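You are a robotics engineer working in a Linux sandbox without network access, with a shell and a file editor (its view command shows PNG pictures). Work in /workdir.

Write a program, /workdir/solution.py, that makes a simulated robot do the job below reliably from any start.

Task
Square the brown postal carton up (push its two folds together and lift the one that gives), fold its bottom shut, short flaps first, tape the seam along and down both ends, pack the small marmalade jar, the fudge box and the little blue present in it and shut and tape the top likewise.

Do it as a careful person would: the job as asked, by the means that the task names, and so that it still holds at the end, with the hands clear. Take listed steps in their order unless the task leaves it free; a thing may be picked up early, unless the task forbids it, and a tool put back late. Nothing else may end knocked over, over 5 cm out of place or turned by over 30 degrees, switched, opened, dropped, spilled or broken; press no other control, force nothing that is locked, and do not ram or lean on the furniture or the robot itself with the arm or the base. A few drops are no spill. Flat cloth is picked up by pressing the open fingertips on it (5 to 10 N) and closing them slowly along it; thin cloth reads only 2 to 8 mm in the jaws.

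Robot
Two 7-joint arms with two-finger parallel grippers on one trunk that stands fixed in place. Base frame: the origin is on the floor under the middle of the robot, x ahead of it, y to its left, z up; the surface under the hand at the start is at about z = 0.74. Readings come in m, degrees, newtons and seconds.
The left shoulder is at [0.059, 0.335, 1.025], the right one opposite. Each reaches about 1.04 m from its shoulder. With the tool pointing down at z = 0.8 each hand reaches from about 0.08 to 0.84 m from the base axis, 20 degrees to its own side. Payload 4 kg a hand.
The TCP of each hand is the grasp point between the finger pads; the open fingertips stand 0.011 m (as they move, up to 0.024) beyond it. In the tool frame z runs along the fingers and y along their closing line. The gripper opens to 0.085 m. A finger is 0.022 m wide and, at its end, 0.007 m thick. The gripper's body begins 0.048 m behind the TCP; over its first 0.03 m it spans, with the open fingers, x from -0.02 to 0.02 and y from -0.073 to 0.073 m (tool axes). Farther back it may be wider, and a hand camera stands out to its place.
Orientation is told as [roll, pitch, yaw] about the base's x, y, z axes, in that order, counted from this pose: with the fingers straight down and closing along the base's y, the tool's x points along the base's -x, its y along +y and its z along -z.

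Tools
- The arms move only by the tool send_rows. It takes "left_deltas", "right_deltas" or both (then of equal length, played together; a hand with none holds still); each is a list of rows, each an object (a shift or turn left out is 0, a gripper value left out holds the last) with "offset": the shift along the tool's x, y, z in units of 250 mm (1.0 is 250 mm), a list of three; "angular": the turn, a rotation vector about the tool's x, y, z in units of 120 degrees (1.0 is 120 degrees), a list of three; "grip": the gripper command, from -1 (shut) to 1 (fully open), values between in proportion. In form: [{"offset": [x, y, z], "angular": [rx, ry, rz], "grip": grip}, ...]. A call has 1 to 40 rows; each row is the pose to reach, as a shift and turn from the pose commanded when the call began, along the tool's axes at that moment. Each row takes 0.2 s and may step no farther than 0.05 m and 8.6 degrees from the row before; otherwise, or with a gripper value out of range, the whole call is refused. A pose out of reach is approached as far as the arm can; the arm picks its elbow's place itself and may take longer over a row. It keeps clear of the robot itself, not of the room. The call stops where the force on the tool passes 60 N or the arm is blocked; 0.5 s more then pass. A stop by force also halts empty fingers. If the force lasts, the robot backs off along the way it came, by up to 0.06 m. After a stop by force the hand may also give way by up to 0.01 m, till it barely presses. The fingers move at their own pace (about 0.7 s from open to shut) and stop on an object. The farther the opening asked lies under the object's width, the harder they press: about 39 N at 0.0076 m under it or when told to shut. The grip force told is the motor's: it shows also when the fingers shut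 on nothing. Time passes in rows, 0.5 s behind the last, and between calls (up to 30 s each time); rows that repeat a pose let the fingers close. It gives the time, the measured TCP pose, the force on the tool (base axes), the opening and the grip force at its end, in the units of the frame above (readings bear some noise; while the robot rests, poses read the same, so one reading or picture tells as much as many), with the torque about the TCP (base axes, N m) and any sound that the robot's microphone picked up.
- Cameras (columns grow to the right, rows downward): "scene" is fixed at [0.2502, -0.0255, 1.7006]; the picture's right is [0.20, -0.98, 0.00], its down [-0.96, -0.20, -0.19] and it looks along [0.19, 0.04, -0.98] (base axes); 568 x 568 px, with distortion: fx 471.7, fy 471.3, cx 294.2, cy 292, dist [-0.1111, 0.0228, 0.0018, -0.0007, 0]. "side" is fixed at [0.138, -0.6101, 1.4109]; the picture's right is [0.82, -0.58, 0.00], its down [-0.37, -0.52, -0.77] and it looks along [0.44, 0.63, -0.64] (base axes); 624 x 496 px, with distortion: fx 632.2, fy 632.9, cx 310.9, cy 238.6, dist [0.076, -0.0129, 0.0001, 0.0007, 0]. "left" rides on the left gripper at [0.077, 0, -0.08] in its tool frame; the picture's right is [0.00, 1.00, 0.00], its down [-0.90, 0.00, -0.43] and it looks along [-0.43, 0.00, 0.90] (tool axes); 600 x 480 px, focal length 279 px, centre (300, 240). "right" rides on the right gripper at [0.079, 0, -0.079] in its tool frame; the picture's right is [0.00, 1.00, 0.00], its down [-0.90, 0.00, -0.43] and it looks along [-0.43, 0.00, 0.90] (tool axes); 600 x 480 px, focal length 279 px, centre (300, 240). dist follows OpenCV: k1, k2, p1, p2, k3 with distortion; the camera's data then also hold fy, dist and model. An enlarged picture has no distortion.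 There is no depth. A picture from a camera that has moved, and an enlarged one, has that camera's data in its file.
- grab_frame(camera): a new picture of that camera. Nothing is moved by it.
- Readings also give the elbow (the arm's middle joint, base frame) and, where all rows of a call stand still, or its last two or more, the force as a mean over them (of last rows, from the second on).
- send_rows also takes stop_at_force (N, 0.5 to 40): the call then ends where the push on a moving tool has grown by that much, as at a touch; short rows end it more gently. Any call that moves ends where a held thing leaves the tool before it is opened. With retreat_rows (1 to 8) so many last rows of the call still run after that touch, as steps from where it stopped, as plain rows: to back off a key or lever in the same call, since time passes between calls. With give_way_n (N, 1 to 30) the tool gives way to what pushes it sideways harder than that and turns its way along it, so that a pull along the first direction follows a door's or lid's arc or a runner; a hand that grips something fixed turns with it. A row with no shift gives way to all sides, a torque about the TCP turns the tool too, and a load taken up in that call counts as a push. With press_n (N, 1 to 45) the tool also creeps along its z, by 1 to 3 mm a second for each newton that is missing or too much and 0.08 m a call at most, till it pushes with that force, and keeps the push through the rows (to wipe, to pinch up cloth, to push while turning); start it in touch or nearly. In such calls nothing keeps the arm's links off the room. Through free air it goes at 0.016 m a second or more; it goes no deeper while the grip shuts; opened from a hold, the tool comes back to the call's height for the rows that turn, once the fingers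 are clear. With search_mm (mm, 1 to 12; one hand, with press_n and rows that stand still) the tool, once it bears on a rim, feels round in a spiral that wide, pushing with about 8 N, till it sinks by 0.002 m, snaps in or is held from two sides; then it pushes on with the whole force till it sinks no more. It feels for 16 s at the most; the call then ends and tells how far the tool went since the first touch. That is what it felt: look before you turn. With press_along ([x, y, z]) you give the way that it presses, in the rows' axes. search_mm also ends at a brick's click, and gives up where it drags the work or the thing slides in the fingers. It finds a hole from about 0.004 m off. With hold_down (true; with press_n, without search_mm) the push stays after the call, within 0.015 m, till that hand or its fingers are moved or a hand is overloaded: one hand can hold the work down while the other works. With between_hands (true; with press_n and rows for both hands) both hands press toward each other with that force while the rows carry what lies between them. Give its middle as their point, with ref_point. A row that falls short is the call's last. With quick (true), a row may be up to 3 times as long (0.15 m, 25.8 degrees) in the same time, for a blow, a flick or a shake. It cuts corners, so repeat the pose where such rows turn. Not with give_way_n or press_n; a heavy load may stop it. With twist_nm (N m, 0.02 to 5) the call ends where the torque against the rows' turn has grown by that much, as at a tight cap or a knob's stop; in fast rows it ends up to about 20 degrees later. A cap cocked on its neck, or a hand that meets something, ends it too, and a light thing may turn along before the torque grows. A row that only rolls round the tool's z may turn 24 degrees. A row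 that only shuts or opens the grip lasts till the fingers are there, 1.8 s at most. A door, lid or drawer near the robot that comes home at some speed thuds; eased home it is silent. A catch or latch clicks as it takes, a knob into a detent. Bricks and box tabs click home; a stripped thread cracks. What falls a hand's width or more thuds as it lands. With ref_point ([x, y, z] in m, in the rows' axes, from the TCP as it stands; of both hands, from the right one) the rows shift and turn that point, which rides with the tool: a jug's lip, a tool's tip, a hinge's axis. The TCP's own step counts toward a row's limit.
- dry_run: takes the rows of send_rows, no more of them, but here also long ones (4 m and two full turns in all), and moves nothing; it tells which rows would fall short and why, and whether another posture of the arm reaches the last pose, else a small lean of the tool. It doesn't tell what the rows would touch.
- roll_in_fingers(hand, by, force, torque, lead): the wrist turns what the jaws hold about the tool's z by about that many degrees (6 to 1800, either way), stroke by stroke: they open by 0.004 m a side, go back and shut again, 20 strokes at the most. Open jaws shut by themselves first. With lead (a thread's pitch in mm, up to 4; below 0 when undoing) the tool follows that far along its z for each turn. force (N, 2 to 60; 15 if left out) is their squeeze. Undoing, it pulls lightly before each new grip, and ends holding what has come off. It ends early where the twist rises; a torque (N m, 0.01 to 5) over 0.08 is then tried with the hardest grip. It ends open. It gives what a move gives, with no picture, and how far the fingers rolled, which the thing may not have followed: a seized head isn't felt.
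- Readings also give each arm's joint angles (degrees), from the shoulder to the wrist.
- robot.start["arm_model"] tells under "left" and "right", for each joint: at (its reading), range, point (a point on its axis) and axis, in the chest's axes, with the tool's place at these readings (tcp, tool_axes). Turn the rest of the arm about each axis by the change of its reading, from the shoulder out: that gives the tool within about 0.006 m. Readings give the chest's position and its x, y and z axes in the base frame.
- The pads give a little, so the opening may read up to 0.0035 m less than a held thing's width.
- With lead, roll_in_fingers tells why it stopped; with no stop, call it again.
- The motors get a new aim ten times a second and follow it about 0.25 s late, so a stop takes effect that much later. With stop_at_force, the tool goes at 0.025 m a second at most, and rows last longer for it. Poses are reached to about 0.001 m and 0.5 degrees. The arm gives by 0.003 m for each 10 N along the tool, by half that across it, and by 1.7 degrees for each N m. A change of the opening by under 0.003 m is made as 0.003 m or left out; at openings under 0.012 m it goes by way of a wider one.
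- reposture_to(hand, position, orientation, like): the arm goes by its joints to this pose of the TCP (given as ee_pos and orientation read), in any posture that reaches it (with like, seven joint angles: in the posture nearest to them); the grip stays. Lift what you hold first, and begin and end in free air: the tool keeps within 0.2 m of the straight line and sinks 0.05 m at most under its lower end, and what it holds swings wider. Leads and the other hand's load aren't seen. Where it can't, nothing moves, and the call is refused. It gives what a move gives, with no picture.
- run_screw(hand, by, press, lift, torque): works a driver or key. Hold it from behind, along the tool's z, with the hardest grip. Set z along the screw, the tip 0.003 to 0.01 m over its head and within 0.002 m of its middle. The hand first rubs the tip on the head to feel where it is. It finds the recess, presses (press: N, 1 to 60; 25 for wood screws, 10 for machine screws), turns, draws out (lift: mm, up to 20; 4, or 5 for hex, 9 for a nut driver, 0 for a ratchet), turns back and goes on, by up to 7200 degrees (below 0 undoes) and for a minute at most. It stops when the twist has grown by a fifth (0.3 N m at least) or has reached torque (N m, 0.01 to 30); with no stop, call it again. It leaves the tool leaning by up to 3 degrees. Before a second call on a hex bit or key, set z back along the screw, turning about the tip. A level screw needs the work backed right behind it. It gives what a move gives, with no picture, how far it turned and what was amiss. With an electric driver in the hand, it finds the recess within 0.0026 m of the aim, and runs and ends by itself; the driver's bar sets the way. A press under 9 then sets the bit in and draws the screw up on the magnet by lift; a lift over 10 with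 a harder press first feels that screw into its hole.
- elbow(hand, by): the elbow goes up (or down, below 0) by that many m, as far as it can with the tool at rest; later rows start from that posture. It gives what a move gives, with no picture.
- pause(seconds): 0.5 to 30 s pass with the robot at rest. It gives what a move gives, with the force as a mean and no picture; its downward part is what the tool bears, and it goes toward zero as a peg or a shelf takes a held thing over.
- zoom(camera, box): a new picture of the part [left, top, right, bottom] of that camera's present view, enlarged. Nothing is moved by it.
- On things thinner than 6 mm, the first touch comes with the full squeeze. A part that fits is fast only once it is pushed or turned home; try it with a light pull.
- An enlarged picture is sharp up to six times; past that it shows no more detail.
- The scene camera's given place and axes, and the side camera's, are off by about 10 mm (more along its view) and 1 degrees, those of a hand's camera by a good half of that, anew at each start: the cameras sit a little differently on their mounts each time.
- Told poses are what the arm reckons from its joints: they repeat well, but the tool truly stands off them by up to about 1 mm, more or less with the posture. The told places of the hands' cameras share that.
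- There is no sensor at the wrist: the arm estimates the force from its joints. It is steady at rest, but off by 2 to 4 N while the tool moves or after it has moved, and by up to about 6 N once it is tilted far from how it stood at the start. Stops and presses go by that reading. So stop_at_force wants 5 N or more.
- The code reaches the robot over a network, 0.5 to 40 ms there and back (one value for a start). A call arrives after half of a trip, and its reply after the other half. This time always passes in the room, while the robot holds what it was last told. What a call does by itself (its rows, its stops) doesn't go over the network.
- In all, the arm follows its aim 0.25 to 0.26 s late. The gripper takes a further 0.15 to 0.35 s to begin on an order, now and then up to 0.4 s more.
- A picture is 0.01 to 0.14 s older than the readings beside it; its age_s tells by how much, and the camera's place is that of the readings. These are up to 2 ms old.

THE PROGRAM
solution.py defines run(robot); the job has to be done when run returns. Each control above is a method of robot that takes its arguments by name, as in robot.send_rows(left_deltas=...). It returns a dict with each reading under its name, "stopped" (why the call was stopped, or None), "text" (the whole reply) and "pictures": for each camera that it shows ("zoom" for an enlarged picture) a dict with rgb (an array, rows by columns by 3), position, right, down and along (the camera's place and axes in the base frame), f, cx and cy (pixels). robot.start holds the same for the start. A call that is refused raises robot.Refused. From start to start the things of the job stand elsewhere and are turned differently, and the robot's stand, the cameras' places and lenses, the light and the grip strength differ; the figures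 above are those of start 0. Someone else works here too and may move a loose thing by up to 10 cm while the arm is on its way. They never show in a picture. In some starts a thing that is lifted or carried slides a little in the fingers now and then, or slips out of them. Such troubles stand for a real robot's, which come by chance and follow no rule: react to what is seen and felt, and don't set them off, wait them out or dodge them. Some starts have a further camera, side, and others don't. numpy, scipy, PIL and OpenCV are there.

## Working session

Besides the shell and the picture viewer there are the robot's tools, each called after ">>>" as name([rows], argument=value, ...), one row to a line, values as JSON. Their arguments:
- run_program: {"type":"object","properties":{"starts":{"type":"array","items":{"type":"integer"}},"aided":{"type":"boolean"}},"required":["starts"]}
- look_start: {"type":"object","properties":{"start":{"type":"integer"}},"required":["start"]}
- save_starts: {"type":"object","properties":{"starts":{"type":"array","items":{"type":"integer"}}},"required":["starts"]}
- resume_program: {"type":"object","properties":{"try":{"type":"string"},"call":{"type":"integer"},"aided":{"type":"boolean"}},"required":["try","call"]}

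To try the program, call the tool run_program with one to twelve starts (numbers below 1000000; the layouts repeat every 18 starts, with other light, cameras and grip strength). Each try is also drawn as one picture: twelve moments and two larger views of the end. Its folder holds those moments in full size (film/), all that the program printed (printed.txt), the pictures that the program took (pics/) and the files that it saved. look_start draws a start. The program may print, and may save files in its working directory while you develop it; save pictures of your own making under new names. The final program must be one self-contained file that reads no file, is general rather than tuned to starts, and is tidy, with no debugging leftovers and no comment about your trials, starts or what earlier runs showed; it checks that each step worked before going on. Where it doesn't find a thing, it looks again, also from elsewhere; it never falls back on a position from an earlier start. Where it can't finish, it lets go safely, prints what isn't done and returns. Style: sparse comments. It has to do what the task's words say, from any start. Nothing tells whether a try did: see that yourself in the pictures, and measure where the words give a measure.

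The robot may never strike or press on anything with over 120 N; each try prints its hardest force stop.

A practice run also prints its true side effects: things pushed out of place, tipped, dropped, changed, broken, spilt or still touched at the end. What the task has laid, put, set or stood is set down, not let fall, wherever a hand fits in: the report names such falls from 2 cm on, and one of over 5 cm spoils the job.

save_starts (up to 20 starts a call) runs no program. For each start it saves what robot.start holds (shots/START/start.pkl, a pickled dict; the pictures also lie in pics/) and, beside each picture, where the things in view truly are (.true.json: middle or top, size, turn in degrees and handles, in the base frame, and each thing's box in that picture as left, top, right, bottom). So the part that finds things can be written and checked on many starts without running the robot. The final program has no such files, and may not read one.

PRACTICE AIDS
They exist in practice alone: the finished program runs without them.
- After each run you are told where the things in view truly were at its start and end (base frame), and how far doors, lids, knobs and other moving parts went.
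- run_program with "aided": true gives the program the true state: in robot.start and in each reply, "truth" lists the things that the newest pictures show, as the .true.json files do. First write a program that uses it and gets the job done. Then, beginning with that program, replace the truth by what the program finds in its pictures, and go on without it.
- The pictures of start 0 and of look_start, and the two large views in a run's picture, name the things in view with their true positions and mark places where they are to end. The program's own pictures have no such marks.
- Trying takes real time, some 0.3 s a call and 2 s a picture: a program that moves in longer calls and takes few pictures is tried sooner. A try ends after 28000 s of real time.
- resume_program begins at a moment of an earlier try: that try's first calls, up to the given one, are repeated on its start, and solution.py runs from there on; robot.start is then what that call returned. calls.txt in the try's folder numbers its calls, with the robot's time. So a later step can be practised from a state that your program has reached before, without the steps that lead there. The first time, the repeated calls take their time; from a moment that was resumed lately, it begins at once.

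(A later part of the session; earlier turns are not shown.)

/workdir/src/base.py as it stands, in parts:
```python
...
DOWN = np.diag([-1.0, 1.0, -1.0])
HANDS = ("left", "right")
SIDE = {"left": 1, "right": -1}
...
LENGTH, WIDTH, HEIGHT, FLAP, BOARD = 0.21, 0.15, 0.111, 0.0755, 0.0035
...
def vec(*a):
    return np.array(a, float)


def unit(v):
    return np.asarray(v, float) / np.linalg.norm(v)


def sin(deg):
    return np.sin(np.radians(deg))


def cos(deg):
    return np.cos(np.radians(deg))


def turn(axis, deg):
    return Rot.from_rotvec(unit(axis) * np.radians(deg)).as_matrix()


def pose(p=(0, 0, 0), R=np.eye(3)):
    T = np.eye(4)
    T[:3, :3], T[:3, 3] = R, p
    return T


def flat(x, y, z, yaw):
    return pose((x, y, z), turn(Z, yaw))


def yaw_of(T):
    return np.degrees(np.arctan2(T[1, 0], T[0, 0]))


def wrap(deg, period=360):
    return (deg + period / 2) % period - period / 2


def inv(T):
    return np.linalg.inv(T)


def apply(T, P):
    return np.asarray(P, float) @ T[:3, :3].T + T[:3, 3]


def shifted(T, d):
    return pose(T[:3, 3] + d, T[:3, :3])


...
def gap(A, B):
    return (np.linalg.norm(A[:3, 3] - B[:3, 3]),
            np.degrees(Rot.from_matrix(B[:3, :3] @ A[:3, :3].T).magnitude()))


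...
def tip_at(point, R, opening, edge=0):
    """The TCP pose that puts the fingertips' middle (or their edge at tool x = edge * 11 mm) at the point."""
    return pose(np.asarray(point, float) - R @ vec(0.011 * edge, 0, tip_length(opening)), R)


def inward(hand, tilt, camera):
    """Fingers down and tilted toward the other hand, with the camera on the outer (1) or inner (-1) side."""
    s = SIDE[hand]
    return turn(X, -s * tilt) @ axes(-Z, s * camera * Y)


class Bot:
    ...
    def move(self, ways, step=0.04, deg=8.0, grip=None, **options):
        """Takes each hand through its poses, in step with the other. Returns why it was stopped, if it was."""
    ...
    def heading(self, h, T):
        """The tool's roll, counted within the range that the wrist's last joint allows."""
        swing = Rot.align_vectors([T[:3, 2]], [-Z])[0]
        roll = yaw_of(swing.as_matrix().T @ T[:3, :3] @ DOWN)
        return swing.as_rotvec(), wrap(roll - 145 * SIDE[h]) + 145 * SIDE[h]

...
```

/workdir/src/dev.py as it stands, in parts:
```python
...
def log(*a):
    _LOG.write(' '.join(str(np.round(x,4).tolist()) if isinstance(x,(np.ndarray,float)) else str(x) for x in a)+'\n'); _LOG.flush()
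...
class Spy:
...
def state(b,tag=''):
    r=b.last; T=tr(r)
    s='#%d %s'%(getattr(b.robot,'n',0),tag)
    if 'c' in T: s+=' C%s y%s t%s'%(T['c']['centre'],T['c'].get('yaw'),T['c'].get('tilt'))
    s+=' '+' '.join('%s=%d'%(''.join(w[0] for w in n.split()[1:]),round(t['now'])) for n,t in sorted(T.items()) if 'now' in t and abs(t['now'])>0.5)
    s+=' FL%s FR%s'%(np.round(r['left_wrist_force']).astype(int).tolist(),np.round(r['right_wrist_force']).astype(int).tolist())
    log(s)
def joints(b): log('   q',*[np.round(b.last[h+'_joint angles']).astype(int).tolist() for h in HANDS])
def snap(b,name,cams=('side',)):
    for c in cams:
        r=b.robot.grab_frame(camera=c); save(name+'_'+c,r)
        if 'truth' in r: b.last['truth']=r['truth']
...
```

View /workdir/v/a.jpg

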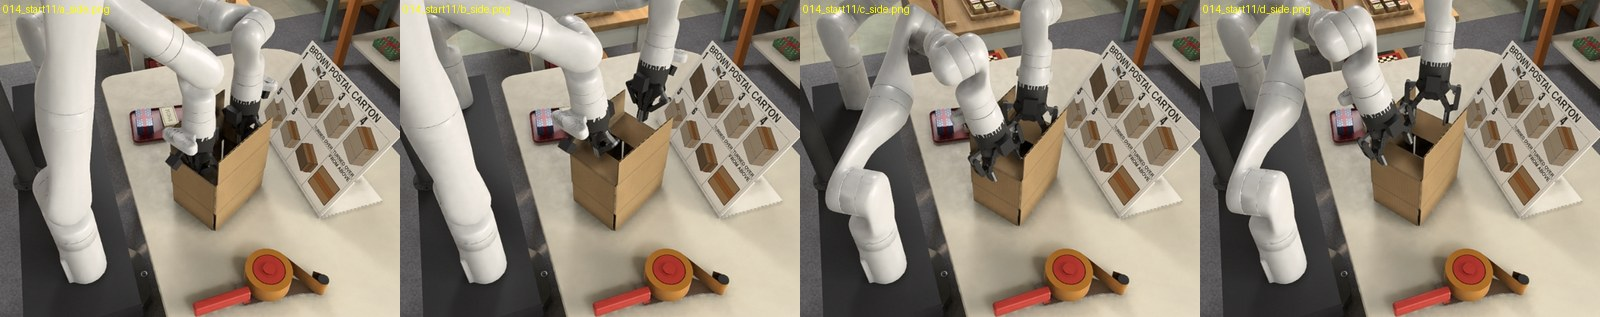

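```bash
cd /workdir; ls; cat src/base.py; cat src/dev.py
```

```text
mont.py
pics
rect.py
runs
shots
solution.py
src
start0
tl.py
v
import re

import cv2
import numpy as np
from scipy.optimize import least_squares
from scipy.spatial.transform import Rotation as Rot

X, Y, Z = np.eye(3)
DOWN = np.diag([-1.0, 1.0, -1.0])
HANDS = ("left", "right")
SIDE = {"left": 1, "right": -1}
OPEN = 0.085

# The carton's inner length and width, wall height, flap length and board thickness.
LENGTH, WIDTH, HEIGHT, FLAP, BOARD = 0.21, 0.15, 0.111, 0.0755, 0.0035


class Trouble(Exception):
    pass


def vec(*a):
    return np.array(a, float)


def unit(v):
    return np.asarray(v, float) / np.linalg.norm(v)


def sin(deg):
    return np.sin(np.radians(deg))


def cos(deg):
    return np.cos(np.radians(deg))


def turn(axis, deg):
    return Rot.from_rotvec(unit(axis) * np.radians(deg)).as_matrix()


def pose(p=(0, 0, 0), R=np.eye(3)):
    T = np.eye(4)
    T[:3, :3], T[:3, 3] = R, p
    return T


def flat(x, y, z, yaw):
    return pose((x, y, z), turn(Z, yaw))


def yaw_of(T):
    return np.degrees(np.arctan2(T[1, 0], T[0, 0]))


def wrap(deg, period=360):
    return (deg + period / 2) % period - period / 2


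def inv(T):
    return np.linalg.inv(T)


def apply(T, P):
    return np.asarray(P, float) @ T[:3, :3].T + T[:3, 3]


def shifted(T, d):
    return pose(T[:3, 3] + d, T[:3, :3])


def about(point, axis, deg):
    R = turn(axis, deg)
    return pose(point - R @ point, R)


def blend(A, B, t):
    w = Rot.from_matrix(B[:3, :3] @ A[:3, :3].T).as_rotvec()
    return pose(A[:3, 3] + t * (B[:3, 3] - A[:3, 3]), Rot.from_rotvec(w * t).as_matrix() @ A[:3, :3])


def gap(A, B):
    return (np.linalg.norm(A[:3, 3] - B[:3, 3]),
            np.degrees(Rot.from_matrix(B[:3, :3] @ A[:3, :3].T).magnitude()))


def axes(z, x):
    z = unit(z)
    x = unit(x - z * (x @ z))
    return np.c_[x, np.cross(z, x), z]


def tip_length(opening):
    return np.sqrt(0.0575 ** 2 - (opening / 2 - 0.0057) ** 2) - 0.033


def tip_at(point, R, opening, edge=0):
    """The TCP pose that puts the fingertips' middle (or their edge at tool x = edge * 11 mm) at the point."""
    return pose(np.asarray(point, float) - R @ vec(0.011 * edge, 0, tip_length(opening)), R)


def inward(hand, tilt, camera):
    """Fingers down and tilted toward the other hand, with the camera on the outer (1) or inner (-1) side."""
    s = SIDE[hand]
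    return turn(X, -s * tilt) @ axes(-Z, s * camera * Y)


class Bot:
    def __init__(self, robot):
        self.robot = robot
        self.last = robot.start
        self.cmd = {h: self.measured(h) for h in HANDS}
        self.holding = {h: None for h in HANDS}

    def measured(self, h):
        R = Rot.from_euler("xyz", self.last[h + "_orientation"], degrees=True).as_matrix() @ DOWN
        return pose(self.last[h + "_ee_pos"], R)

    def force(self, h):
        return np.array(self.last[h + "_wrist_force"])

    def opening(self, h):
        return self.last[h + "_opening"]

    def tip(self, h, edge=0):
        return apply(self.measured(h), (0.011 * edge, 0, tip_length(self.opening(h))))

    def rows(self, h, path, grip=None):
        back = inv(self.cmd[h])
        out = []
        for T in path:
            D = back @ T
            row = {"offset": (D[:3, 3] / 0.25).tolist(),
                   "angular": (np.degrees(Rot.from_matrix(D[:3, :3]).as_rotvec()) / 120).tolist()}
            if grip is not None:
                row["grip"] = float(np.clip(grip / OPEN * 2 - 1, -1, 1))
            out.append(row)
        return out

    def subdivide(self, ways, step, deg):
        paths = {h: [] for h in ways}
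        at = dict(self.cmd)
        for goals in zip(*ways.values()):
            gaps = [gap(at[h], T) for h, T in zip(ways, goals)]
            n = max(1, int(np.ceil(max(max(d / step, a / deg) for d, a in gaps) - 1e-6)))
            for h, T in zip(ways, goals):
                paths[h] += [blend(at[h], T, (i + 1) / n) for i in range(n)]
                at[h] = T
        return paths

    def move(self, ways, step=0.04, deg=8.0, grip=None, **options):
        """Takes each hand through its poses, in step with the other. Returns why it was stopped, if it was."""
        ways = {h: [w] if isinstance(w, np.ndarray) else list(w) for h, w in ways.items()}
        for _ in range(60):
            paths = self.subdivide(ways, step, deg)
            total = len(next(iter(paths.values())))
            n = 1
            while n < min(total, 40) and all(gap(self.cmd[h], paths[h][n])[1] < 170 for h in ways):
                n += 1
            self.last = self.robot.send_rows(
                **{h + "_deltas": self.rows(h, paths[h][:n], grip) for h in ways}, **options)
            why = self.last["stopped"]
            for h in ways:
                self.cmd[h] = self.measured(h) if why else paths[h][n - 1]
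            if why:
                if "left the tool" not in why or any(self.holding[h] and h + " hand" in why for h in HANDS):
                    return why
                row = re.search(r"row (\d+)", why)
                n = min(int(row.group(1)), n) - 1 if row else n - 1
            elif n == total:
                return None
            ways = {h: paths[h][n:] for h in ways}
        return "the move was interrupted again and again"

    def grip(self, hands, opening):
        return self.move({h: [self.cmd[h]] * 2 for h in hands}, grip=opening)

    def heading(self, h, T):
        """The tool's roll, counted within the range that the wrist's last joint allows."""
        swing = Rot.align_vectors([T[:3, 2]], [-Z])[0]
        roll = yaw_of(swing.as_matrix().T @ T[:3, :3] @ DOWN)
        return swing.as_rotvec(), wrap(roll - 145 * SIDE[h]) + 145 * SIDE[h]

    def travel(self, goals, height=0.0, grip=None):
        """Up to the height, across while the wrists turn the way that they can, and down to the goals."""
        ways = {}
        n = 1
        for h, T in goals.items():
            (s0, r0), (s1, r1) = self.heading(h, self.cmd[h]), self.heading(h, T)
            a, b = (shifted(P, Z * max(0, height - P[2, 3])) for P in (self.cmd[h], T))
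            n = max(n, int(np.hypot(r1 - r0, np.degrees(np.linalg.norm(s1 - s0))) / 7) + 1, int(gap(a, b)[0] / 0.04) + 1)
            ways[h] = (a, b, s0, s1, r0, r1)
        for h, (a, b, s0, s1, r0, r1) in ways.items():
            ways[h] = [pose(blend(a, b, t)[:3, 3],
                            Rot.from_rotvec(s0 + t * (s1 - s0)).as_matrix() @ turn(Z, r0 + t * (r1 - r0)) @ DOWN)
                       for t in np.linspace(0, 1, n + 1)] + [goals[h]]
        return self.move(ways, step=0.045, deg=8.5, grip=grip)

import pickle
_LOG=open('log.txt','w')
def log(*a):
    _LOG.write(' '.join(str(np.round(x,4).tolist()) if isinstance(x,(np.ndarray,float)) else str(x) for x in a)+'\n'); _LOG.flush()
def save(name,r):
    p=next(iter(r['pictures'].values()))
    cv2.imwrite(name+'.png',p['rgb'][...,::-1])
    pickle.dump(dict(p,truth=r.get('truth')),open(name+'.pkl','wb'))
def tr(r):
    return {t['name'].replace('brown postal carton','c').strip():t for t in r.get('truth',[])}
def extra(r):
    s=''
    for k in r:
        if not any(w in k for w in ('ee_pos','orientation','force','torque','opening','joint','elbow','chest','truth','pictures','text','clock','stopped','arm_model')): s+=' !%s:%s'%(k,r[k])
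    if r['stopped']: s+=' STOP '+r['stopped'][:70]
    return s
class Spy:
    def __init__(s,robot): s.r=robot; s.start=robot.start; s.Refused=robot.Refused; s.n=0
    def __getattr__(s,k):
        def f(**kw):
            r=getattr(s.r,k)(**kw); s.n+=1
            if k not in('grab_frame','zoom','dry_run') and extra(r): log('   #%d'%s.n,extra(r))
            return r
        return f
def state(b,tag=''):
    r=b.last; T=tr(r)
    s='#%d %s'%(getattr(b.robot,'n',0),tag)
    if 'c' in T: s+=' C%s y%s t%s'%(T['c']['centre'],T['c'].get('yaw'),T['c'].get('tilt'))
    s+=' '+' '.join('%s=%d'%(''.join(w[0] for w in n.split()[1:]),round(t['now'])) for n,t in sorted(T.items()) if 'now' in t and abs(t['now'])>0.5)
    s+=' FL%s FR%s'%(np.round(r['left_wrist_force']).astype(int).tolist(),np.round(r['right_wrist_force']).astype(int).tolist())
    log(s)
def joints(b): log('   q',*[np.round(b.last[h+'_joint angles']).astype(int).tolist() for h in HANDS])
def snap(b,name,cams=('side',)):
    for c in cams:
        r=b.robot.grab_frame(camera=c); save(name+'_'+c,r)
        if 'truth' in r: b.last['truth']=r['truth']
def gun(b,tag=''):
    r=b.last; T=tr(r); g=T.get('red tape gun',{})
    s='#%d %s gun %s y%s t%s FR%s TR%s op%.4f q%s'%(getattr(b.robot,'n',0),tag,g.get('centre'),g.get('yaw'),g.get('tilt'),r['right_wrist_force'],r['right_torque'],r['right_opening'],np.round(r['right_joint angles']).astype(int).tolist())
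    if g: s+=' inhand %s'%apply(inv(b.measured('right')),g['centre']).round(3).tolist()
    s+=' '.join(str(T[n]) for n in T if 'tape' in n and 'gun' not in n)
    log(s)
```

```bash
cd /workdir; ls src runs; cat src/old13.py; echo ------; cat src/x1.py; echo -----; sed -n '/^def square/,$p' runs/012_start11/solution.py
```

```text
runs:
002_start11
003_start11
004_start11
005_start11
006_start11
007_start11
008_start11
009_start11
010_start11
011_start11
012_start11
013_start11
014_start11

src:
base.py
dev.py
old13.py
x1.py

def path(*keys): return {h:[k[h] for k in keys] for h in keys[0]}
def quarter(b,F,z0,z1,dx=0):
    def hands(out,swing,z,x=0):
        M=F@pose((x,0,z),turn(Y,swing))
        return {h:M@tip_at((0,SIDE[h]*(LENGTH/2+BOARD+out),0),inward(h,58,-1),OPEN,1) for h in HANDS}
    b.travel(hands(0.03,-45,z0+0.03),1.02,grip=OPEN); joints(b)
    b.move(hands(0.015,-45,z0),step=0.02)
    b.move(hands(-0.004,-45,z0),step=0.003); state(b,'squeeze'); snap(b,'a'); joints(b)
    keys=[hands(-0.004,a-45,z0*cos(a)+z1*sin(a)+0.012,dx*a/90) for a in range(0,91,10)]
    b.move(path(*keys),step=0.015,deg=5); state(b,'turned'); joints(b)
    b.move(hands(-0.004,45,z1+0.001,dx),step=0.003); state(b,'down'); snap(b,'b')
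    b.move(hands(0.03,45,z1+0.001,dx),step=0.005); state(b,'released')

def run(robot):
    b=Bot(Spy(robot))
    snap(b,'s',('scene',))
    quarter(b,flat(0.4015,-0.213,0.74,0),WIDTH/2+BOARD,HEIGHT/2+FLAP,0.04)
    F=flat(0.4415,-0.213,0.74,0)
    zh=FLAP+HEIGHT-BOARD
    w=0.0
    def short(a,r,off=0.0):
        return {h:F@tip_at((0,SIDE[h]*(LENGTH/2-r*sin(a)+(BOARD+off)*cos(a)),zh+r*cos(a)+(BOARD+off)*sin(a)),inward(h,np.interp(a,[0,60,120],[20,10,0]),1),w,np.interp(a,[70,95],[-1,1])) for h in HANDS}
    b.travel(short(0,0.06,0.03),1.1,grip=w); joints(b); snap(b,'c',('scene','side')); state(b)
    for a in (0,30,60,90):
        b.move(short(a,0.05),step=0.006); state(b,a)
    snap(b,'d',('side','left'))
    b.move(short(45,0.05),step=0.006); snap(b,'s',('scene',)); state(b,'back')
    for a in (90,105,120,135,150):
        b.move(short(a,0.045),step=0.004); state(b,a)
        if b.force('left')[2]>8: break
    snap(b,'e',('side','left'))
    b.move(path(short(90,0.05),short(45,0.05)),step=0.006); snap(b,'f',('scene','side')); state(b,'back')
------

def path(*keys): return {h:[k[h] for k in keys] for h in keys[0]}
def run(robot):
    b=Bot(Spy(robot))
    snap(b,'s',('scene',))
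    F=flat(0.4405,-0.2125,0.74,0)
    zh=FLAP+HEIGHT-BOARD
    def short(a,r,off=0.0,F=F):
        return {h:F@tip_at((0,SIDE[h]*(LENGTH/2-r*sin(a)+(BOARD+off)*cos(a)),zh+r*cos(a)+(BOARD+off)*sin(a)),inward(h,np.interp(a,[0,60,120],[20,10,0]),1),0,np.interp(a,[70,95],[-1,1])) for h in HANDS}
    b.move(path(*[short(a,0.05) for a in (70,90,110,130,150)]),step=0.008); state(b)
    for a in (160,170,175):
        b.move(short(a,0.05),step=0.004); state(b,a)
    G=lambda a,z: flat(0.4405,-0.2125,0.74+z,a)
    b.move(path(*[short(175,0.05,F=G(a,0.01)) for a in range(0,-61,-10)]),step=0.01,deg=4); state(b,'yawed'); joints(b)
    F=G(-60,0)
    b.move(short(175,0.05,F=F),step=0.004); state(b); snap(b,'a')
    b.move(path(*[short(a,0.05,F=F) for a in (150,130,110,90,70,50)]),step=0.008); snap(b,'b',('side','scene')); state(b,'back')
    F=G(30,0); zh+=BOARD
    def long(a,r,off=0.0):
        return {h:F@tip_at((0,SIDE[h]*(WIDTH/2-r*sin(a)+(BOARD+off)*cos(a)),zh+r*cos(a)+(BOARD+off)*sin(a)),inward(h,25,1),0.07,np.interp(a,[60,70],[-1,1])) for h in HANDS}
    b.travel(long(0,0.06,0.03),1.1,grip=0.07); joints(b); state(b)
    for a in (0,10,30,60,75,90):
        b.move(long(a,np.interp(a,[60,70],[0.06,0.04])),step=0.006); state(b,a)
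    snap(b,'c')
    b.last=b.robot.pause(seconds=10); state(b)
    b.move(path(*[long(a,np.interp(a,[60,70],[0.06,0.04])) for a in (70,60,30)]),step=0.006); snap(b,'d',('side','scene')); state(b)
-----
def square(b,F):
    """F: frame on the table under the flat carton's middle, y toward the left fold"""
    w=0.05; half=(LENGTH+WIDTH)/2
    def hands(a,press,lift=0.0,radius=WIDTH,tilt=None):
        tilt=np.interp(a,[45,112],[12,42]) if tilt is None else tilt
        yl=-half+LENGTH+WIDTH*cos(a)
        d=unit((0,yl+half,-WIDTH*sin(a)))*press/2
        return {'left':F@tip_at(vec(0,yl-d[1],BOARD+lift),inward('left',tilt,1),w,-1),
                'right':F@tip_at(vec(0,-half,BOARD+radius*sin(a)+lift)+d,inward('right',12,-1),w,1)}
    def path(*keys): return {h:[k[h] for k in keys] for h in HANDS}
    b.travel(hands(2,-0.012,0.05),1.0,grip=w); joints(b)
    snap(b,'s',('scene',))
    b.move(hands(2,-0.012),step=0.008); state(b)
    b.move(path(hands(2,0.008),hands(5,0.012),hands(5,0.03),hands(10,0.03),hands(15,0.024),hands(25,0.016)),step=0.003); state(b,25)
    log(np.linalg.norm(b.tip('left',-1)-b.tip('right',1)))
    for seg in ((30,40,50,60),(70,80,90),(100,112)):
        b.move(path(*[hands(a,np.interp(a,[25,60,90],[0.016,0.01,0.006])) for a in seg]),step=0.008); state(b,seg[-1])
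    snap(b,'a')
    L=b.cmd['left']; yh=-half+WIDTH*cos(112)
    R=lambda a,r=WIDTH-0.002:F@tip_at(vec(0,yh-r*cos(a),BOARD+r*sin(a)),inward('right',12,-1),w,1)
    b.move({'left':[F@tip_at(vec(0,yh+LENGTH+0.07,0.03),inward('left',25,1),w,-1),F@tip_at(vec(0,yh+LENGTH+0.18,0.1),inward('left',25,1),w,-1)]},step=0.02); state(b,'left off')
    for a in (120,130,140,150):
        b.move({'right':R(a)},step=0.008); state(b,a)
    snap(b,'b')
    for a in (130,110,100,90,80,70):
        b.move({'right':R(a,WIDTH-0.002)},step=0.008); state(b,a)
    snap(b,'c',('side','scene')); state(b); joints(b)

def run(robot):
    b=Bot(Spy(robot))
    square(b,flat(0.4,-0.19,0.74,0))
```

```bash
cd /workdir; ls runs/014_start11 runs/014_start11/film shots/11/pics; cat runs/014_start11/log.txt; cat mont.py tl.py rect.py; python3 -c "
import pickle
s=pickle.load(open('shots/11/start.pkl','rb'))
print(s.keys()); print(s['arm_model'])
"
```

```text
runs/014_start11:
a_side.pkl
a_side.png
b_scene.pkl
b_scene.png
b_side.pkl
b_side.png
c_side.pkl
c_side.png
calls.txt
d_scene.pkl
d_scene.png
d_side.pkl
d_side.png
film
film.png
log.txt
pics
printed.txt
s_scene.pkl
s_scene.png
solution.py

runs/014_start11/film:
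00_49s.png
01_56s.png
02_68s.png
03_78s.png
04_84s.png
05_98s.png
06_98s.png
07_111s.png
08_116s.png
09_123s.png
10_142s.png
11_142s.png

shots/11/pics:
000_left.json
000_left.png
000_left.true.json
000_right.json
000_right.png
000_right.true.json
000_scene.json
000_scene.png
000_scene.true.json
000_side.json
000_side.png
000_side.true.json
#2  C[0.363, -0.21, 0.871] y-90.0 t90 bw=92 ftf=1 lbf=146 lw=88 rbf=145 rw=88 FL[-1, -2, 2] FR[1, 3, 2]
#3 160 C[0.363, -0.21, 0.871] y-90.0 t90 bw=92 ftf=1 lbf=156 lw=88 rbf=154 rw=88 FL[-3, -3, 4] FR[-1, 3, 0]
#4 170 C[0.363, -0.211, 0.872] y-90.0 t90 btf=1 bw=92 ftf=1 lbf=166 lw=88 rbf=164 rw=88 FL[-1, -4, 3] FR[1, 3, 1]
#5 175 C[0.363, -0.211, 0.872] y-90.0 t90 btf=1 bw=92 ftf=1 lbf=171 lw=88 rbf=168 rw=88 FL[-1, -5, 1] FR[1, 3, 0]
#6 yawed C[0.402, -0.145, 0.88] y-150.0 t89 btf=1 bw=92 ftf=1 lbf=172 lw=88 rbf=168 rw=88 FL[-2, 0, 0] FR[4, 0, -1]
   q [45, 60, -8, 34, 6, 86, -80] [14, 13, 1, 122, 0, 46, -163]
#7  C[0.403, -0.145, 0.872] y-150.0 t90 btf=1 bw=92 ftf=1 lbf=172 lw=88 rbf=169 rw=88 FL[-2, 0, 2] FR[3, 0, 3]
#11 back C[0.404, -0.145, 0.871] y-150.0 t90 btf=1 bw=92 ftf=1 lbf=103 lw=88 rbf=101 rw=88 FL[1, -2, 2] FR[1, -1, 0]
   #12  !left hand out of reach, approached as far as the arm can:row 1 (row 1: joint 4 at its end (1 is at the shoulder); short by 0.041 m and 0.0 degrees)
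   #13  !right hand out of reach, approached as far as the arm can:row 15 (row 15: joint 6, 7 at its end (1 is at the shoulder); short by 0.005 m and 8.0 degrees)
   q [24, 48, -28, 52, 1, 79, -108] [-110, -72, -28, 122, -50, 118, -175]
#13  C[0.395, -0.133, 0.871] y-142.0 t90 btf=1 bw=93 ftf=1 lbf=103 lw=87 rbf=101 rw=87 FL[1, -1, 0] FR[2, -1, 0]
#14 0 C[0.394, -0.133, 0.871] y-142.0 t90 btf=1 bw=93 ftf=1 lbf=103 lw=87 rbf=101 rw=87 FL[1, 1, 0] FR[0, -1, -1]
#15 10 C[0.394, -0.133, 0.871] y-142.0 t90 btf=1 bw=93 ftf=1 lbf=103 lw=87 rbf=101 rw=87 FL[2, 0, 0] FR[1, -1, -1]
#16 30 C[0.394, -0.133, 0.871] y-142.0 t90 btf=1 bw=93 ftf=1 lbf=103 lw=87 rbf=101 rw=87 FL[1, 1, 1] FR[2, -1, 1]
#17 60 C[0.394, -0.133, 0.871] y-142.0 t90 btf=1 bw=93 ftf=1 lbf=103 lw=87 rbf=101 rw=87 FL[2, 0, 3] FR[0, 0, 0]
#18 75 C[0.394, -0.133, 0.871] y-142.0 t90 btf=1 bw=93 ftf=1 lbf=103 lw=87 rbf=101 rw=87 FL[1, 1, 2] FR[2, -1, 2]
#19 90 C[0.394, -0.133, 0.871] y-142.0 t90 btf=1 bw=93 ftf=1 lbf=106 lw=87 rbf=101 rw=87 FL[-1, -1, 2] FR[1, -2, 1]
#21  C[0.395, -0.133, 0.871] y-142.0 t90 btf=1 bw=93 ftf=1 lbf=106 lw=87 rbf=101 rw=87 FL[-1, -1, 2] FR[2, -2, 1]
#24  C[0.394, -0.133, 0.871] y-142.0 t90 btf=1 bw=93 ftf=1 lbf=103 lw=87 rbf=101 rw=87 FL[0, -1, -1] FR[2, -1, 0]
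import sys
from PIL import Image, ImageDraw
# mont.py out cols width files...
out,cols,w=sys.argv[1],int(sys.argv[2]),int(sys.argv[3]); fs=sys.argv[4:]
ims=[Image.open(f).convert('RGB') for f in fs]
ims=[i.resize((w,int(i.height*w/i.width)),Image.LANCZOS) for i in ims]
h=max(i.height for i in ims); rows=(len(ims)+cols-1)//cols
W=Image.new('RGB',(cols*w,rows*h))
for k,i in enumerate(ims):
    ImageDraw.Draw(i).text((3,3),'/'.join(fs[k].split('/')[-2:]),fill=(255,255,0))
    W.paste(i,((k%cols)*w,(k//cols)*h))
W.save(out,quality=88)
import json,pickle,glob
def truth(s):
    T={}
    for f in sorted(glob.glob('shots/%d/pics/*.true.json'%s)):
        d=json.load(open(f))
        for t in d['things']: T[t['name']]=t
    return T
import pickle,numpy as np,cv2
def proj(p,P):
    d=np.asarray(P,float)-p['position']; x,y,z=d@p['right'],d@p['down'],d@p['along']
    x=x/z;y=y/z
    if p.get('dist') is not None:
        k1,k2,p1,p2,k3=p['dist']; r=x*x+y*y; s=1+k1*r+k2*r*r
        x,y=x*s+2*p1*x*y+p2*(r+2*x*x),y*s+p1*(r+2*y*y)+2*p2*x*y
    return np.stack([p['f']*x+p['cx'],p.get('fy',p['f'])*y+p['cy']],-1)
def back(p,u,v,z):
    d=np.array(p['along'])+(u-p['cx'])/p['f']*np.array(p['right'])+(v-p['cy'])/p['f']*np.array(p['down'])
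    return np.array(p['position'])+d*(z-p['position'][2])/d[2]
dict_keys(['stopped', 'text', 'clock', 'left_ee_pos', 'left_orientation', 'left_wrist_force', 'left_torque', 'left_opening', 'left_finger_force', 'left_joint angles', 'left_elbow', 'right_ee_pos', 'right_orientation', 'right_wrist_force', 'right_torque', 'right_opening', 'right_finger_force', 'right_joint angles', 'right_elbow', 'chest position', 'chest axes', 'pictures', 'arm_model'])
{'left': {'at': [2.57, 14.5, -26.81, 88.57, 6.6, 78.46, 149.99], 'range': [[-175.0, 175.0], [-126.0, 126.0], [-175.0, 175.0], [2.0, 145.0], [-175.0, 175.0], [-117.0, 117.0], [-175.0, 175.0]], 'point': [[0.06, 0.33, -0.1284], [0.0602, 0.3354, 0.0], [0.1132, 0.3394, 0.2037], [0.1627, 0.3314, 0.4081], [0.3366, 0.2239, 0.3673], [0.4265, 0.1719, 0.3462], [0.4265, 0.1716, 0.1787]], 'axis': [[0.0, 0.0, -1.0], [0.0449, 0.999, 0.0], [0.2502, -0.0112, 0.9681], [0.4763, 0.872, -0.113], [0.8489, -0.4895, -0.1992], [0.4995, 0.8663, -0.0003], [0.0005, -0.0006, -1.0]], 'slides': [False, False, False, False, False, False, False], 'tcp': [0.4266, 0.1715, 0.0367], 'tool_axes': [[-1.0, -0.0008, -0.0005], [-0.0008, 1.0, -0.0006], [0.0005, -0.0006, -1.0]]}, 'right': {'at': [-26.56, 27.59, -58.89, 84.32, 23.6, 81.33, 147.0], 'range': [[-175.0, 175.0], [-126.0, 126.0], [-175.0, 175.0], [2.0, 145.0], [-175.0, 175.0], [-117.0, 117.0], [-175.0, 175.0]], 'point': [[0.06, -0.33, -0.1284], [0.0576, -0.3348, 0.0], [0.1419, -0.3841, 0.1865], [0.2262, -0.4225, 0.3754], [0.3963, -0.3053, 0.3466], [0.484, -0.2482, 0.3307], [0.4839, -0.2479, 0.1632]], 'axis': [[0.0, 0.0, 1.0], [0.4471, 0.8945, 0.0], [-0.4143, 0.2071, -0.8863], [-0.4477, 0.8015, 0.3966], [-0.8295, -0.5378, 0.1505], [-0.5439, 0.8391, 0.0008], [0.0002, -0.0008, 1.0]], 'slides': [False, False, False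, False, False, False, False], 'tcp': [0.4839, -0.2478, 0.0212], 'tool_axes': [[-1.0, 0.001, 0.0002], [0.001, 1.0, 0.0008], [-0.0002, 0.0008, -1.0]]}}
```

View /workdir/start0/pics/000_side.png

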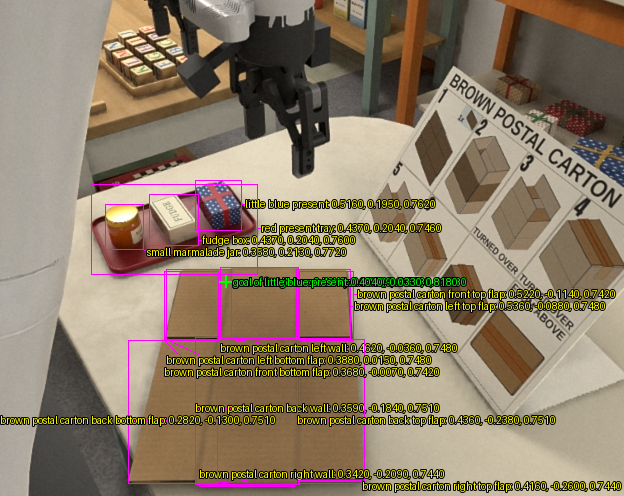

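```bash
cd /workdir; python3 - <<'E'
s=open('src/base.py').read()
a=s.index('class Bot:')
arm='''class Arm:
    """Kinematics of one arm, to foresee which poses and wrist turns are within its joints' ranges."""

    def __init__(self, start, hand):
        model = start["arm_model"][hand]
        chest = pose(start["chest position"], np.array(start["chest axes"]).T)
        self.at, self.range = np.array(model["at"]), np.array(model["range"])
        self.points = apply(chest, model["point"])
        self.axes = np.array([unit(a) for a in model["axis"]]) @ chest[:3, :3].T
        self.tool = reading(start, hand)
        self.shoulder = self.points[1]
        self.wrist = apply(inv(self.tool), self.points[5])

    def forward(self, q):
        T, points, axes_ = np.eye(4), [], []
        turns = Rot.from_rotvec(self.axes * np.radians(q - self.at)[:, None]).as_matrix()
        for p, a, R in zip(self.points, self.axes, turns):
            points.append(apply(T, p))
            axes_.append(T[:3, :3] @ a)
            T = T @ pose(p - R @ p, R)
        T = T @ self.tool
        return T, np.r_[np.cross(axes_, T[:3, 3] - points).T, 0.3 * np.array(axes_).T]

    def follow(self, q, path):
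        """The joint angles along a path of close poses, with the elbow tending upward, and the worst miss."""
        q, out, miss = np.array(q, float), [], 0.0
        for goal in path:
            for i in range(5):
                T, J = self.forward(q)
                e = np.r_[goal[:3, 3] - T[:3, 3], 0.3 * Rot.from_matrix(goal[:3, :3] @ T[:3, :3].T).as_rotvec()]
                drift = np.radians(np.clip(-q[2], -3, 3)) * np.eye(7)[2] * (i < 2)
                q = q + np.degrees(drift + J.T @ np.linalg.solve(J @ J.T + 3e-4 * np.eye(6), e - J @ drift))
            miss = max(miss, np.linalg.norm(e))
            out.append(q)
        return np.array(out), miss

    def margin(self, q):
        return np.min(np.minimum(q - self.range[:, 0], self.range[:, 1] - q))

    def within_reach(self, T):
        """The pose, shifted level toward or away from the shoulder as far as the arm needs."""
        d = apply(T, self.wrist) - self.shoulder
        r = np.hypot(d[0], d[1])
        near, far = (np.sqrt(max(k ** 2 - d[2] ** 2, 0.03)) for k in (0.27, 0.71))
        return shifted(T, vec(d[0], d[1], 0) * (np.clip(r, near, far) / r - 1))


def reading(reply, hand):
    R = Rot.from_euler("xyz", reply[hand + "_orientation"], degrees=True).as_matrix() @ DOWN
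    return pose(reply[hand + "_ee_pos"], R)


def sweep(A, B, extra=0):
    """Poses from A to B that swing the fingers the short way and roll by so many extra degrees."""
    swings = [Rot.align_vectors([T[:3, 2]], [-Z])[0] for T in (A, B)]
    r0, r1 = (yaw_of(s.as_matrix().T @ T[:3, :3] @ DOWN) for s, T in zip(swings, (A, B)))
    s0, s1 = (s.as_rotvec() for s in swings)
    roll = wrap(r1 - r0) + extra
    n = int(max(np.hypot(roll, np.degrees(np.linalg.norm(s1 - s0))) / 7, gap(A, B)[0] / 0.04)) + 1
    return [pose(A[:3, 3] + t * (B[:3, 3] - A[:3, 3]),
                 Rot.from_rotvec(s0 + t * (s1 - s0)).as_matrix() @ turn(Z, r0 + t * roll) @ DOWN)
            for t in np.linspace(0, 1, n + 1)[1:]]


'''
s=s[:a]+arm+s[a:]
s=s.replace('''        self.holding = {h: None for h in HANDS}

    def measured(self, h):
        R = Rot.from_euler("xyz", self.last[h + "_orientation"], degrees=True).as_matrix() @ DOWN
        return pose(self.last[h + "_ee_pos"], R)
''','''        self.holding = {h: None for h in HANDS}
        self.arms = {h: Arm(robot.start, h) for h in HANDS}

    def measured(self, h):
        return reading(self.last, h)
''')
s=s.replace('''                self.cmd[h] = self.measured(h) if why else paths[h][n - 1]
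''','''                short = any(key.startswith(h + " hand out of reach") for key in self.last)
                self.cmd[h] = self.measured(h) if why or short else paths[h][n - 1]
''')
a=s.index('    def heading(')
s=s[:a]+'''    def route(self, h, goal, height):
        """Up to the height, across and down, with the wrist rolling the way that it can. Also how well it fits."""
        arm = self.arms[h]
        a, b = (arm.within_reach(shifted(T, Z * (height - T[2, 3]))) if height > T[2, 3] else T
                for T in (self.cmd[h], goal))
        best = None
        for extra in (0, 360, -360):
            parts = [sweep(self.cmd[h], a), sweep(a, b, extra), sweep(b, goal)]
            parts[1][:-1] = map(arm.within_reach, parts[1][:-1])
            q, miss = arm.follow(self.last[h + "_joint angles"], sum(parts, []))
            fit = min(arm.margin(q[-1]), arm.margin(q) + 10) - 1000 * miss
            if best is None or fit > best[0]:
                best = fit, parts
            if abs(q[-1, 6]) < 180:
                break
        return best

    def travel(self, goals, height=0.0, grip=None):
        routes = {h: self.route(h, T, height)[1] for h, T in goals.items()}
        ways = {h: [] for h in goals}
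        for k in range(3):
            n = max(len(parts[k]) for parts in routes.values())
            for h, parts in routes.items():
                ways[h] += [parts[k][int(np.ceil((i + 1) * len(parts[k]) / n)) - 1] for i in range(n)]
        why = self.move(ways, step=0.048, deg=8.5, grip=grip)
        if not why and any(gap(self.cmd[h], T) > (1e-6, 0) for h, T in goals.items()):
            why = self.move(goals, step=0.02)
        return why
'''
open('src/base.py','w').write(s)
E
cat > src/x1.py <<'E'

def path(*keys): return {h:[k[h] for k in keys] for h in keys[0]}
def run(robot):
    log([k for k in robot.start])
    b=Bot(Spy(robot))
    snap(b,'s',('scene',)); joints(b)
    zh=FLAP+HEIGHT
    F=flat(0.4425,-0.2115,0.74,30)
    def long(a,r,off=0.0):
        return {h:F@tip_at((0,SIDE[h]*(WIDTH/2-r*sin(a)+(BOARD+off)*cos(a)),zh+r*cos(a)+(BOARD+off)*sin(a)),inward(h,25,1),0.07,np.interp(a,[60,70],[-1,1])) for h in HANDS}
    b.travel(long(0,0.06,0.03),1.06,grip=0.07); joints(b); state(b)
    for a in (0,10,30,60,75,90):
        b.move(long(a,np.interp(a,[60,70],[0.06,0.04])),step=0.006); state(b,a)
    snap(b,'c')
    b.last=b.robot.pause(seconds=10); state(b)
    b.move(path(*[long(a,np.interp(a,[60,70],[0.06,0.04])) for a in (70,60,30)]),step=0.006); snap(b,'d',('side','scene')); state(b)
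E
cat src/base.py src/dev.py src/x1.py > solution.py; tail -20 runs/014_start11/calls.txt
```

```text
62 105.2 s send_rows
63 109.5 s send_rows
64 110.6 s send_rows
65 110.6 s grab_frame
66 115.8 s send_rows
67 115.8 s grab_frame
68 115.8 s grab_frame
69 117.1 s send_rows
70 121.3 s send_rows
71 122.8 s send_rows
72 123.7 s send_rows
73 125.0 s send_rows
74 126.7 s send_rows
75 127.8 s send_rows
76 128.7 s send_rows
77 128.8 s grab_frame
78 139.3 s pause
79 142.0 s send_rows
80 142.0 s grab_frame
81 142.1 s grab_frame
```

>>> resume_program(try="014_start11", call=68, aided=true)

```text
start 11: the program ran to its end; ended at 148 s after 15 calls; force stops 0; side effects: none; picture: runs/015_start11/film.png
truly, at the start (base frame, m): brown postal carton middle [0.4, -0.115, 0.742], turned -90.0 degrees; small marmalade jar middle [0.466, 0.098, 0.772], turned -97.0 degrees; brown postal carton inside top [0.35, -0.115, 0.818], turned -90.0 degrees; fudge box middle [0.387, 0.108, 0.76], turned -94.0 degrees; little blue present middle [0.308, 0.118, 0.762], turned -99.0 degrees; brown postal carton back top flap middle [0.494, -0.265, 0.751], turned to 0.0 degrees (shut 90.0, open 0.0); brown postal carton right top flap middle [0.49, -0.295, 0.744], turned to -0.0 degrees (shut 90.0, open 0.0); brown postal carton back wall middle [0.4, -0.265, 0.751], turned to 178.0 degrees (shut 90.0, open 0.0); brown postal carton right wall middle [0.4, -0.295, 0.744], turned to 2.0 degrees (shut 90.0, open 0.0); red present tray middle [0.387, 0.108, 0.746], turned -97.0 degrees; brown postal carton front top flap middle [0.494, -0.115, 0.742], turned to 0.0 degrees (shut 90.0, open 0.0); brown postal carton left top flap middle [0.49, -0.085, 0.748],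 turned to 0.0 degrees (shut 90.0, open 0.0); brown postal carton back bottom flap middle [0.306, -0.265, 0.751], turned to 0.0 degrees (shut 90.0, open 0.0); brown postal carton left wall middle [0.4, -0.085, 0.748], turned to 2.0 degrees (shut 90.0, open 0.0); brown postal carton right bottom flap middle [0.31, -0.295, 0.744], turned to -0.0 degrees (shut 90.0, open 0.0); carton leaflet middle [0.76, -0.17, 0.873], turned -90.0 degrees
truly, at the end (base frame, m): brown postal carton middle [0.415, -0.026, 0.871], turned -154.0 degrees; small marmalade jar middle [0.466, 0.099, 0.772], turned -97.0 degrees; brown postal carton inside top [0.449, -0.095, 0.921], turned -154.0 degrees; fudge box middle [0.387, 0.108, 0.76], turned -94.0 degrees; little blue present middle [0.308, 0.118, 0.762], turned -99.0 degrees; brown postal carton back bottom flap middle [0.477, -0.167, 0.965], turned to 0.1 degrees (shut 90.0, open 0.0); brown postal carton right bottom flap middle [0.385, -0.128, 0.916], turned to 100.9 degrees (shut 90.0, open 0.0); brown postal carton front bottom flap middle [0.415, -0.025, 0.965], turned to -1.0 degrees (shut 90.0, open 0.0); brown postal carton right wall middle [0.35, -0.144, 0.871], turned to 87.4 degrees (shut 90.0, open 0.0); brown postal carton back wall middle [0.477, -0.167, 0.871], turned to 92.6 degrees (shut 90.0, open 0.0); brown postal carton left bottom flap middle [0.508, -0.064, 0.915], turned to 103.0 degrees (shut 90.0, open 0.0); brown postal carton back top flap middle [0.477, -0.166, 0.778], turned to 0.6 degrees (shut 90.0, open 0.0); brown postal carton right top flap middle [0.35, -0.143, 0.782], turned to 0.0 degrees (shut 90.0, open 0.0); brown postal carton left wall middle [0.542, -0.049, 0.871], turned to 87.4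 degrees (shut 90.0, open 0.0); brown postal carton front top flap middle [0.416, -0.027, 0.778], turned to 1.4 degrees (shut 90.0, open 0.0); brown postal carton left top flap middle [0.542, -0.05, 0.782], turned to 0.7 degrees (shut 90.0, open 0.0)
truly, parts that move: brown postal carton back top flap turns from 90 (shut) to 0 (open) degrees: 0 at the start, 0 to 1.9 on the way, 0.6 at the end; brown postal carton right top flap turns from 90 (shut) to 0 (open) degrees: -0 at the start, -0 to -0 on the way, 0 at the end; brown postal carton back wall turns from 90 (shut) to 0 (open) degrees: 178 at the start, 87.5 to 178 on the way, 92.6 at the end; brown postal carton right wall turns from 90 (shut) to 0 (open) degrees: 2 at the start, 2 to 92.5 on the way, 87.4 at the end; brown postal carton front top flap turns from 90 (shut) to 0 (open) degrees: 0 at the start, 0 to 1.4 on the way, 1.4 at the end; brown postal carton left top flap turns from 90 (shut) to 0 (open) degrees: 0 at the start, 0 to 0.7 on the way, 0.7 at the end; brown postal carton back bottom flap turns from 90 (shut) to 0 (open) degrees: 0 at the start, -2.9 to 2.4 on the way, 0.1 at the end; brown postal carton left wall turns from 90 (shut) to 0 (open) degrees: 2 at the start, 2 to 92.5 on the way, 87.4 at the end
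```

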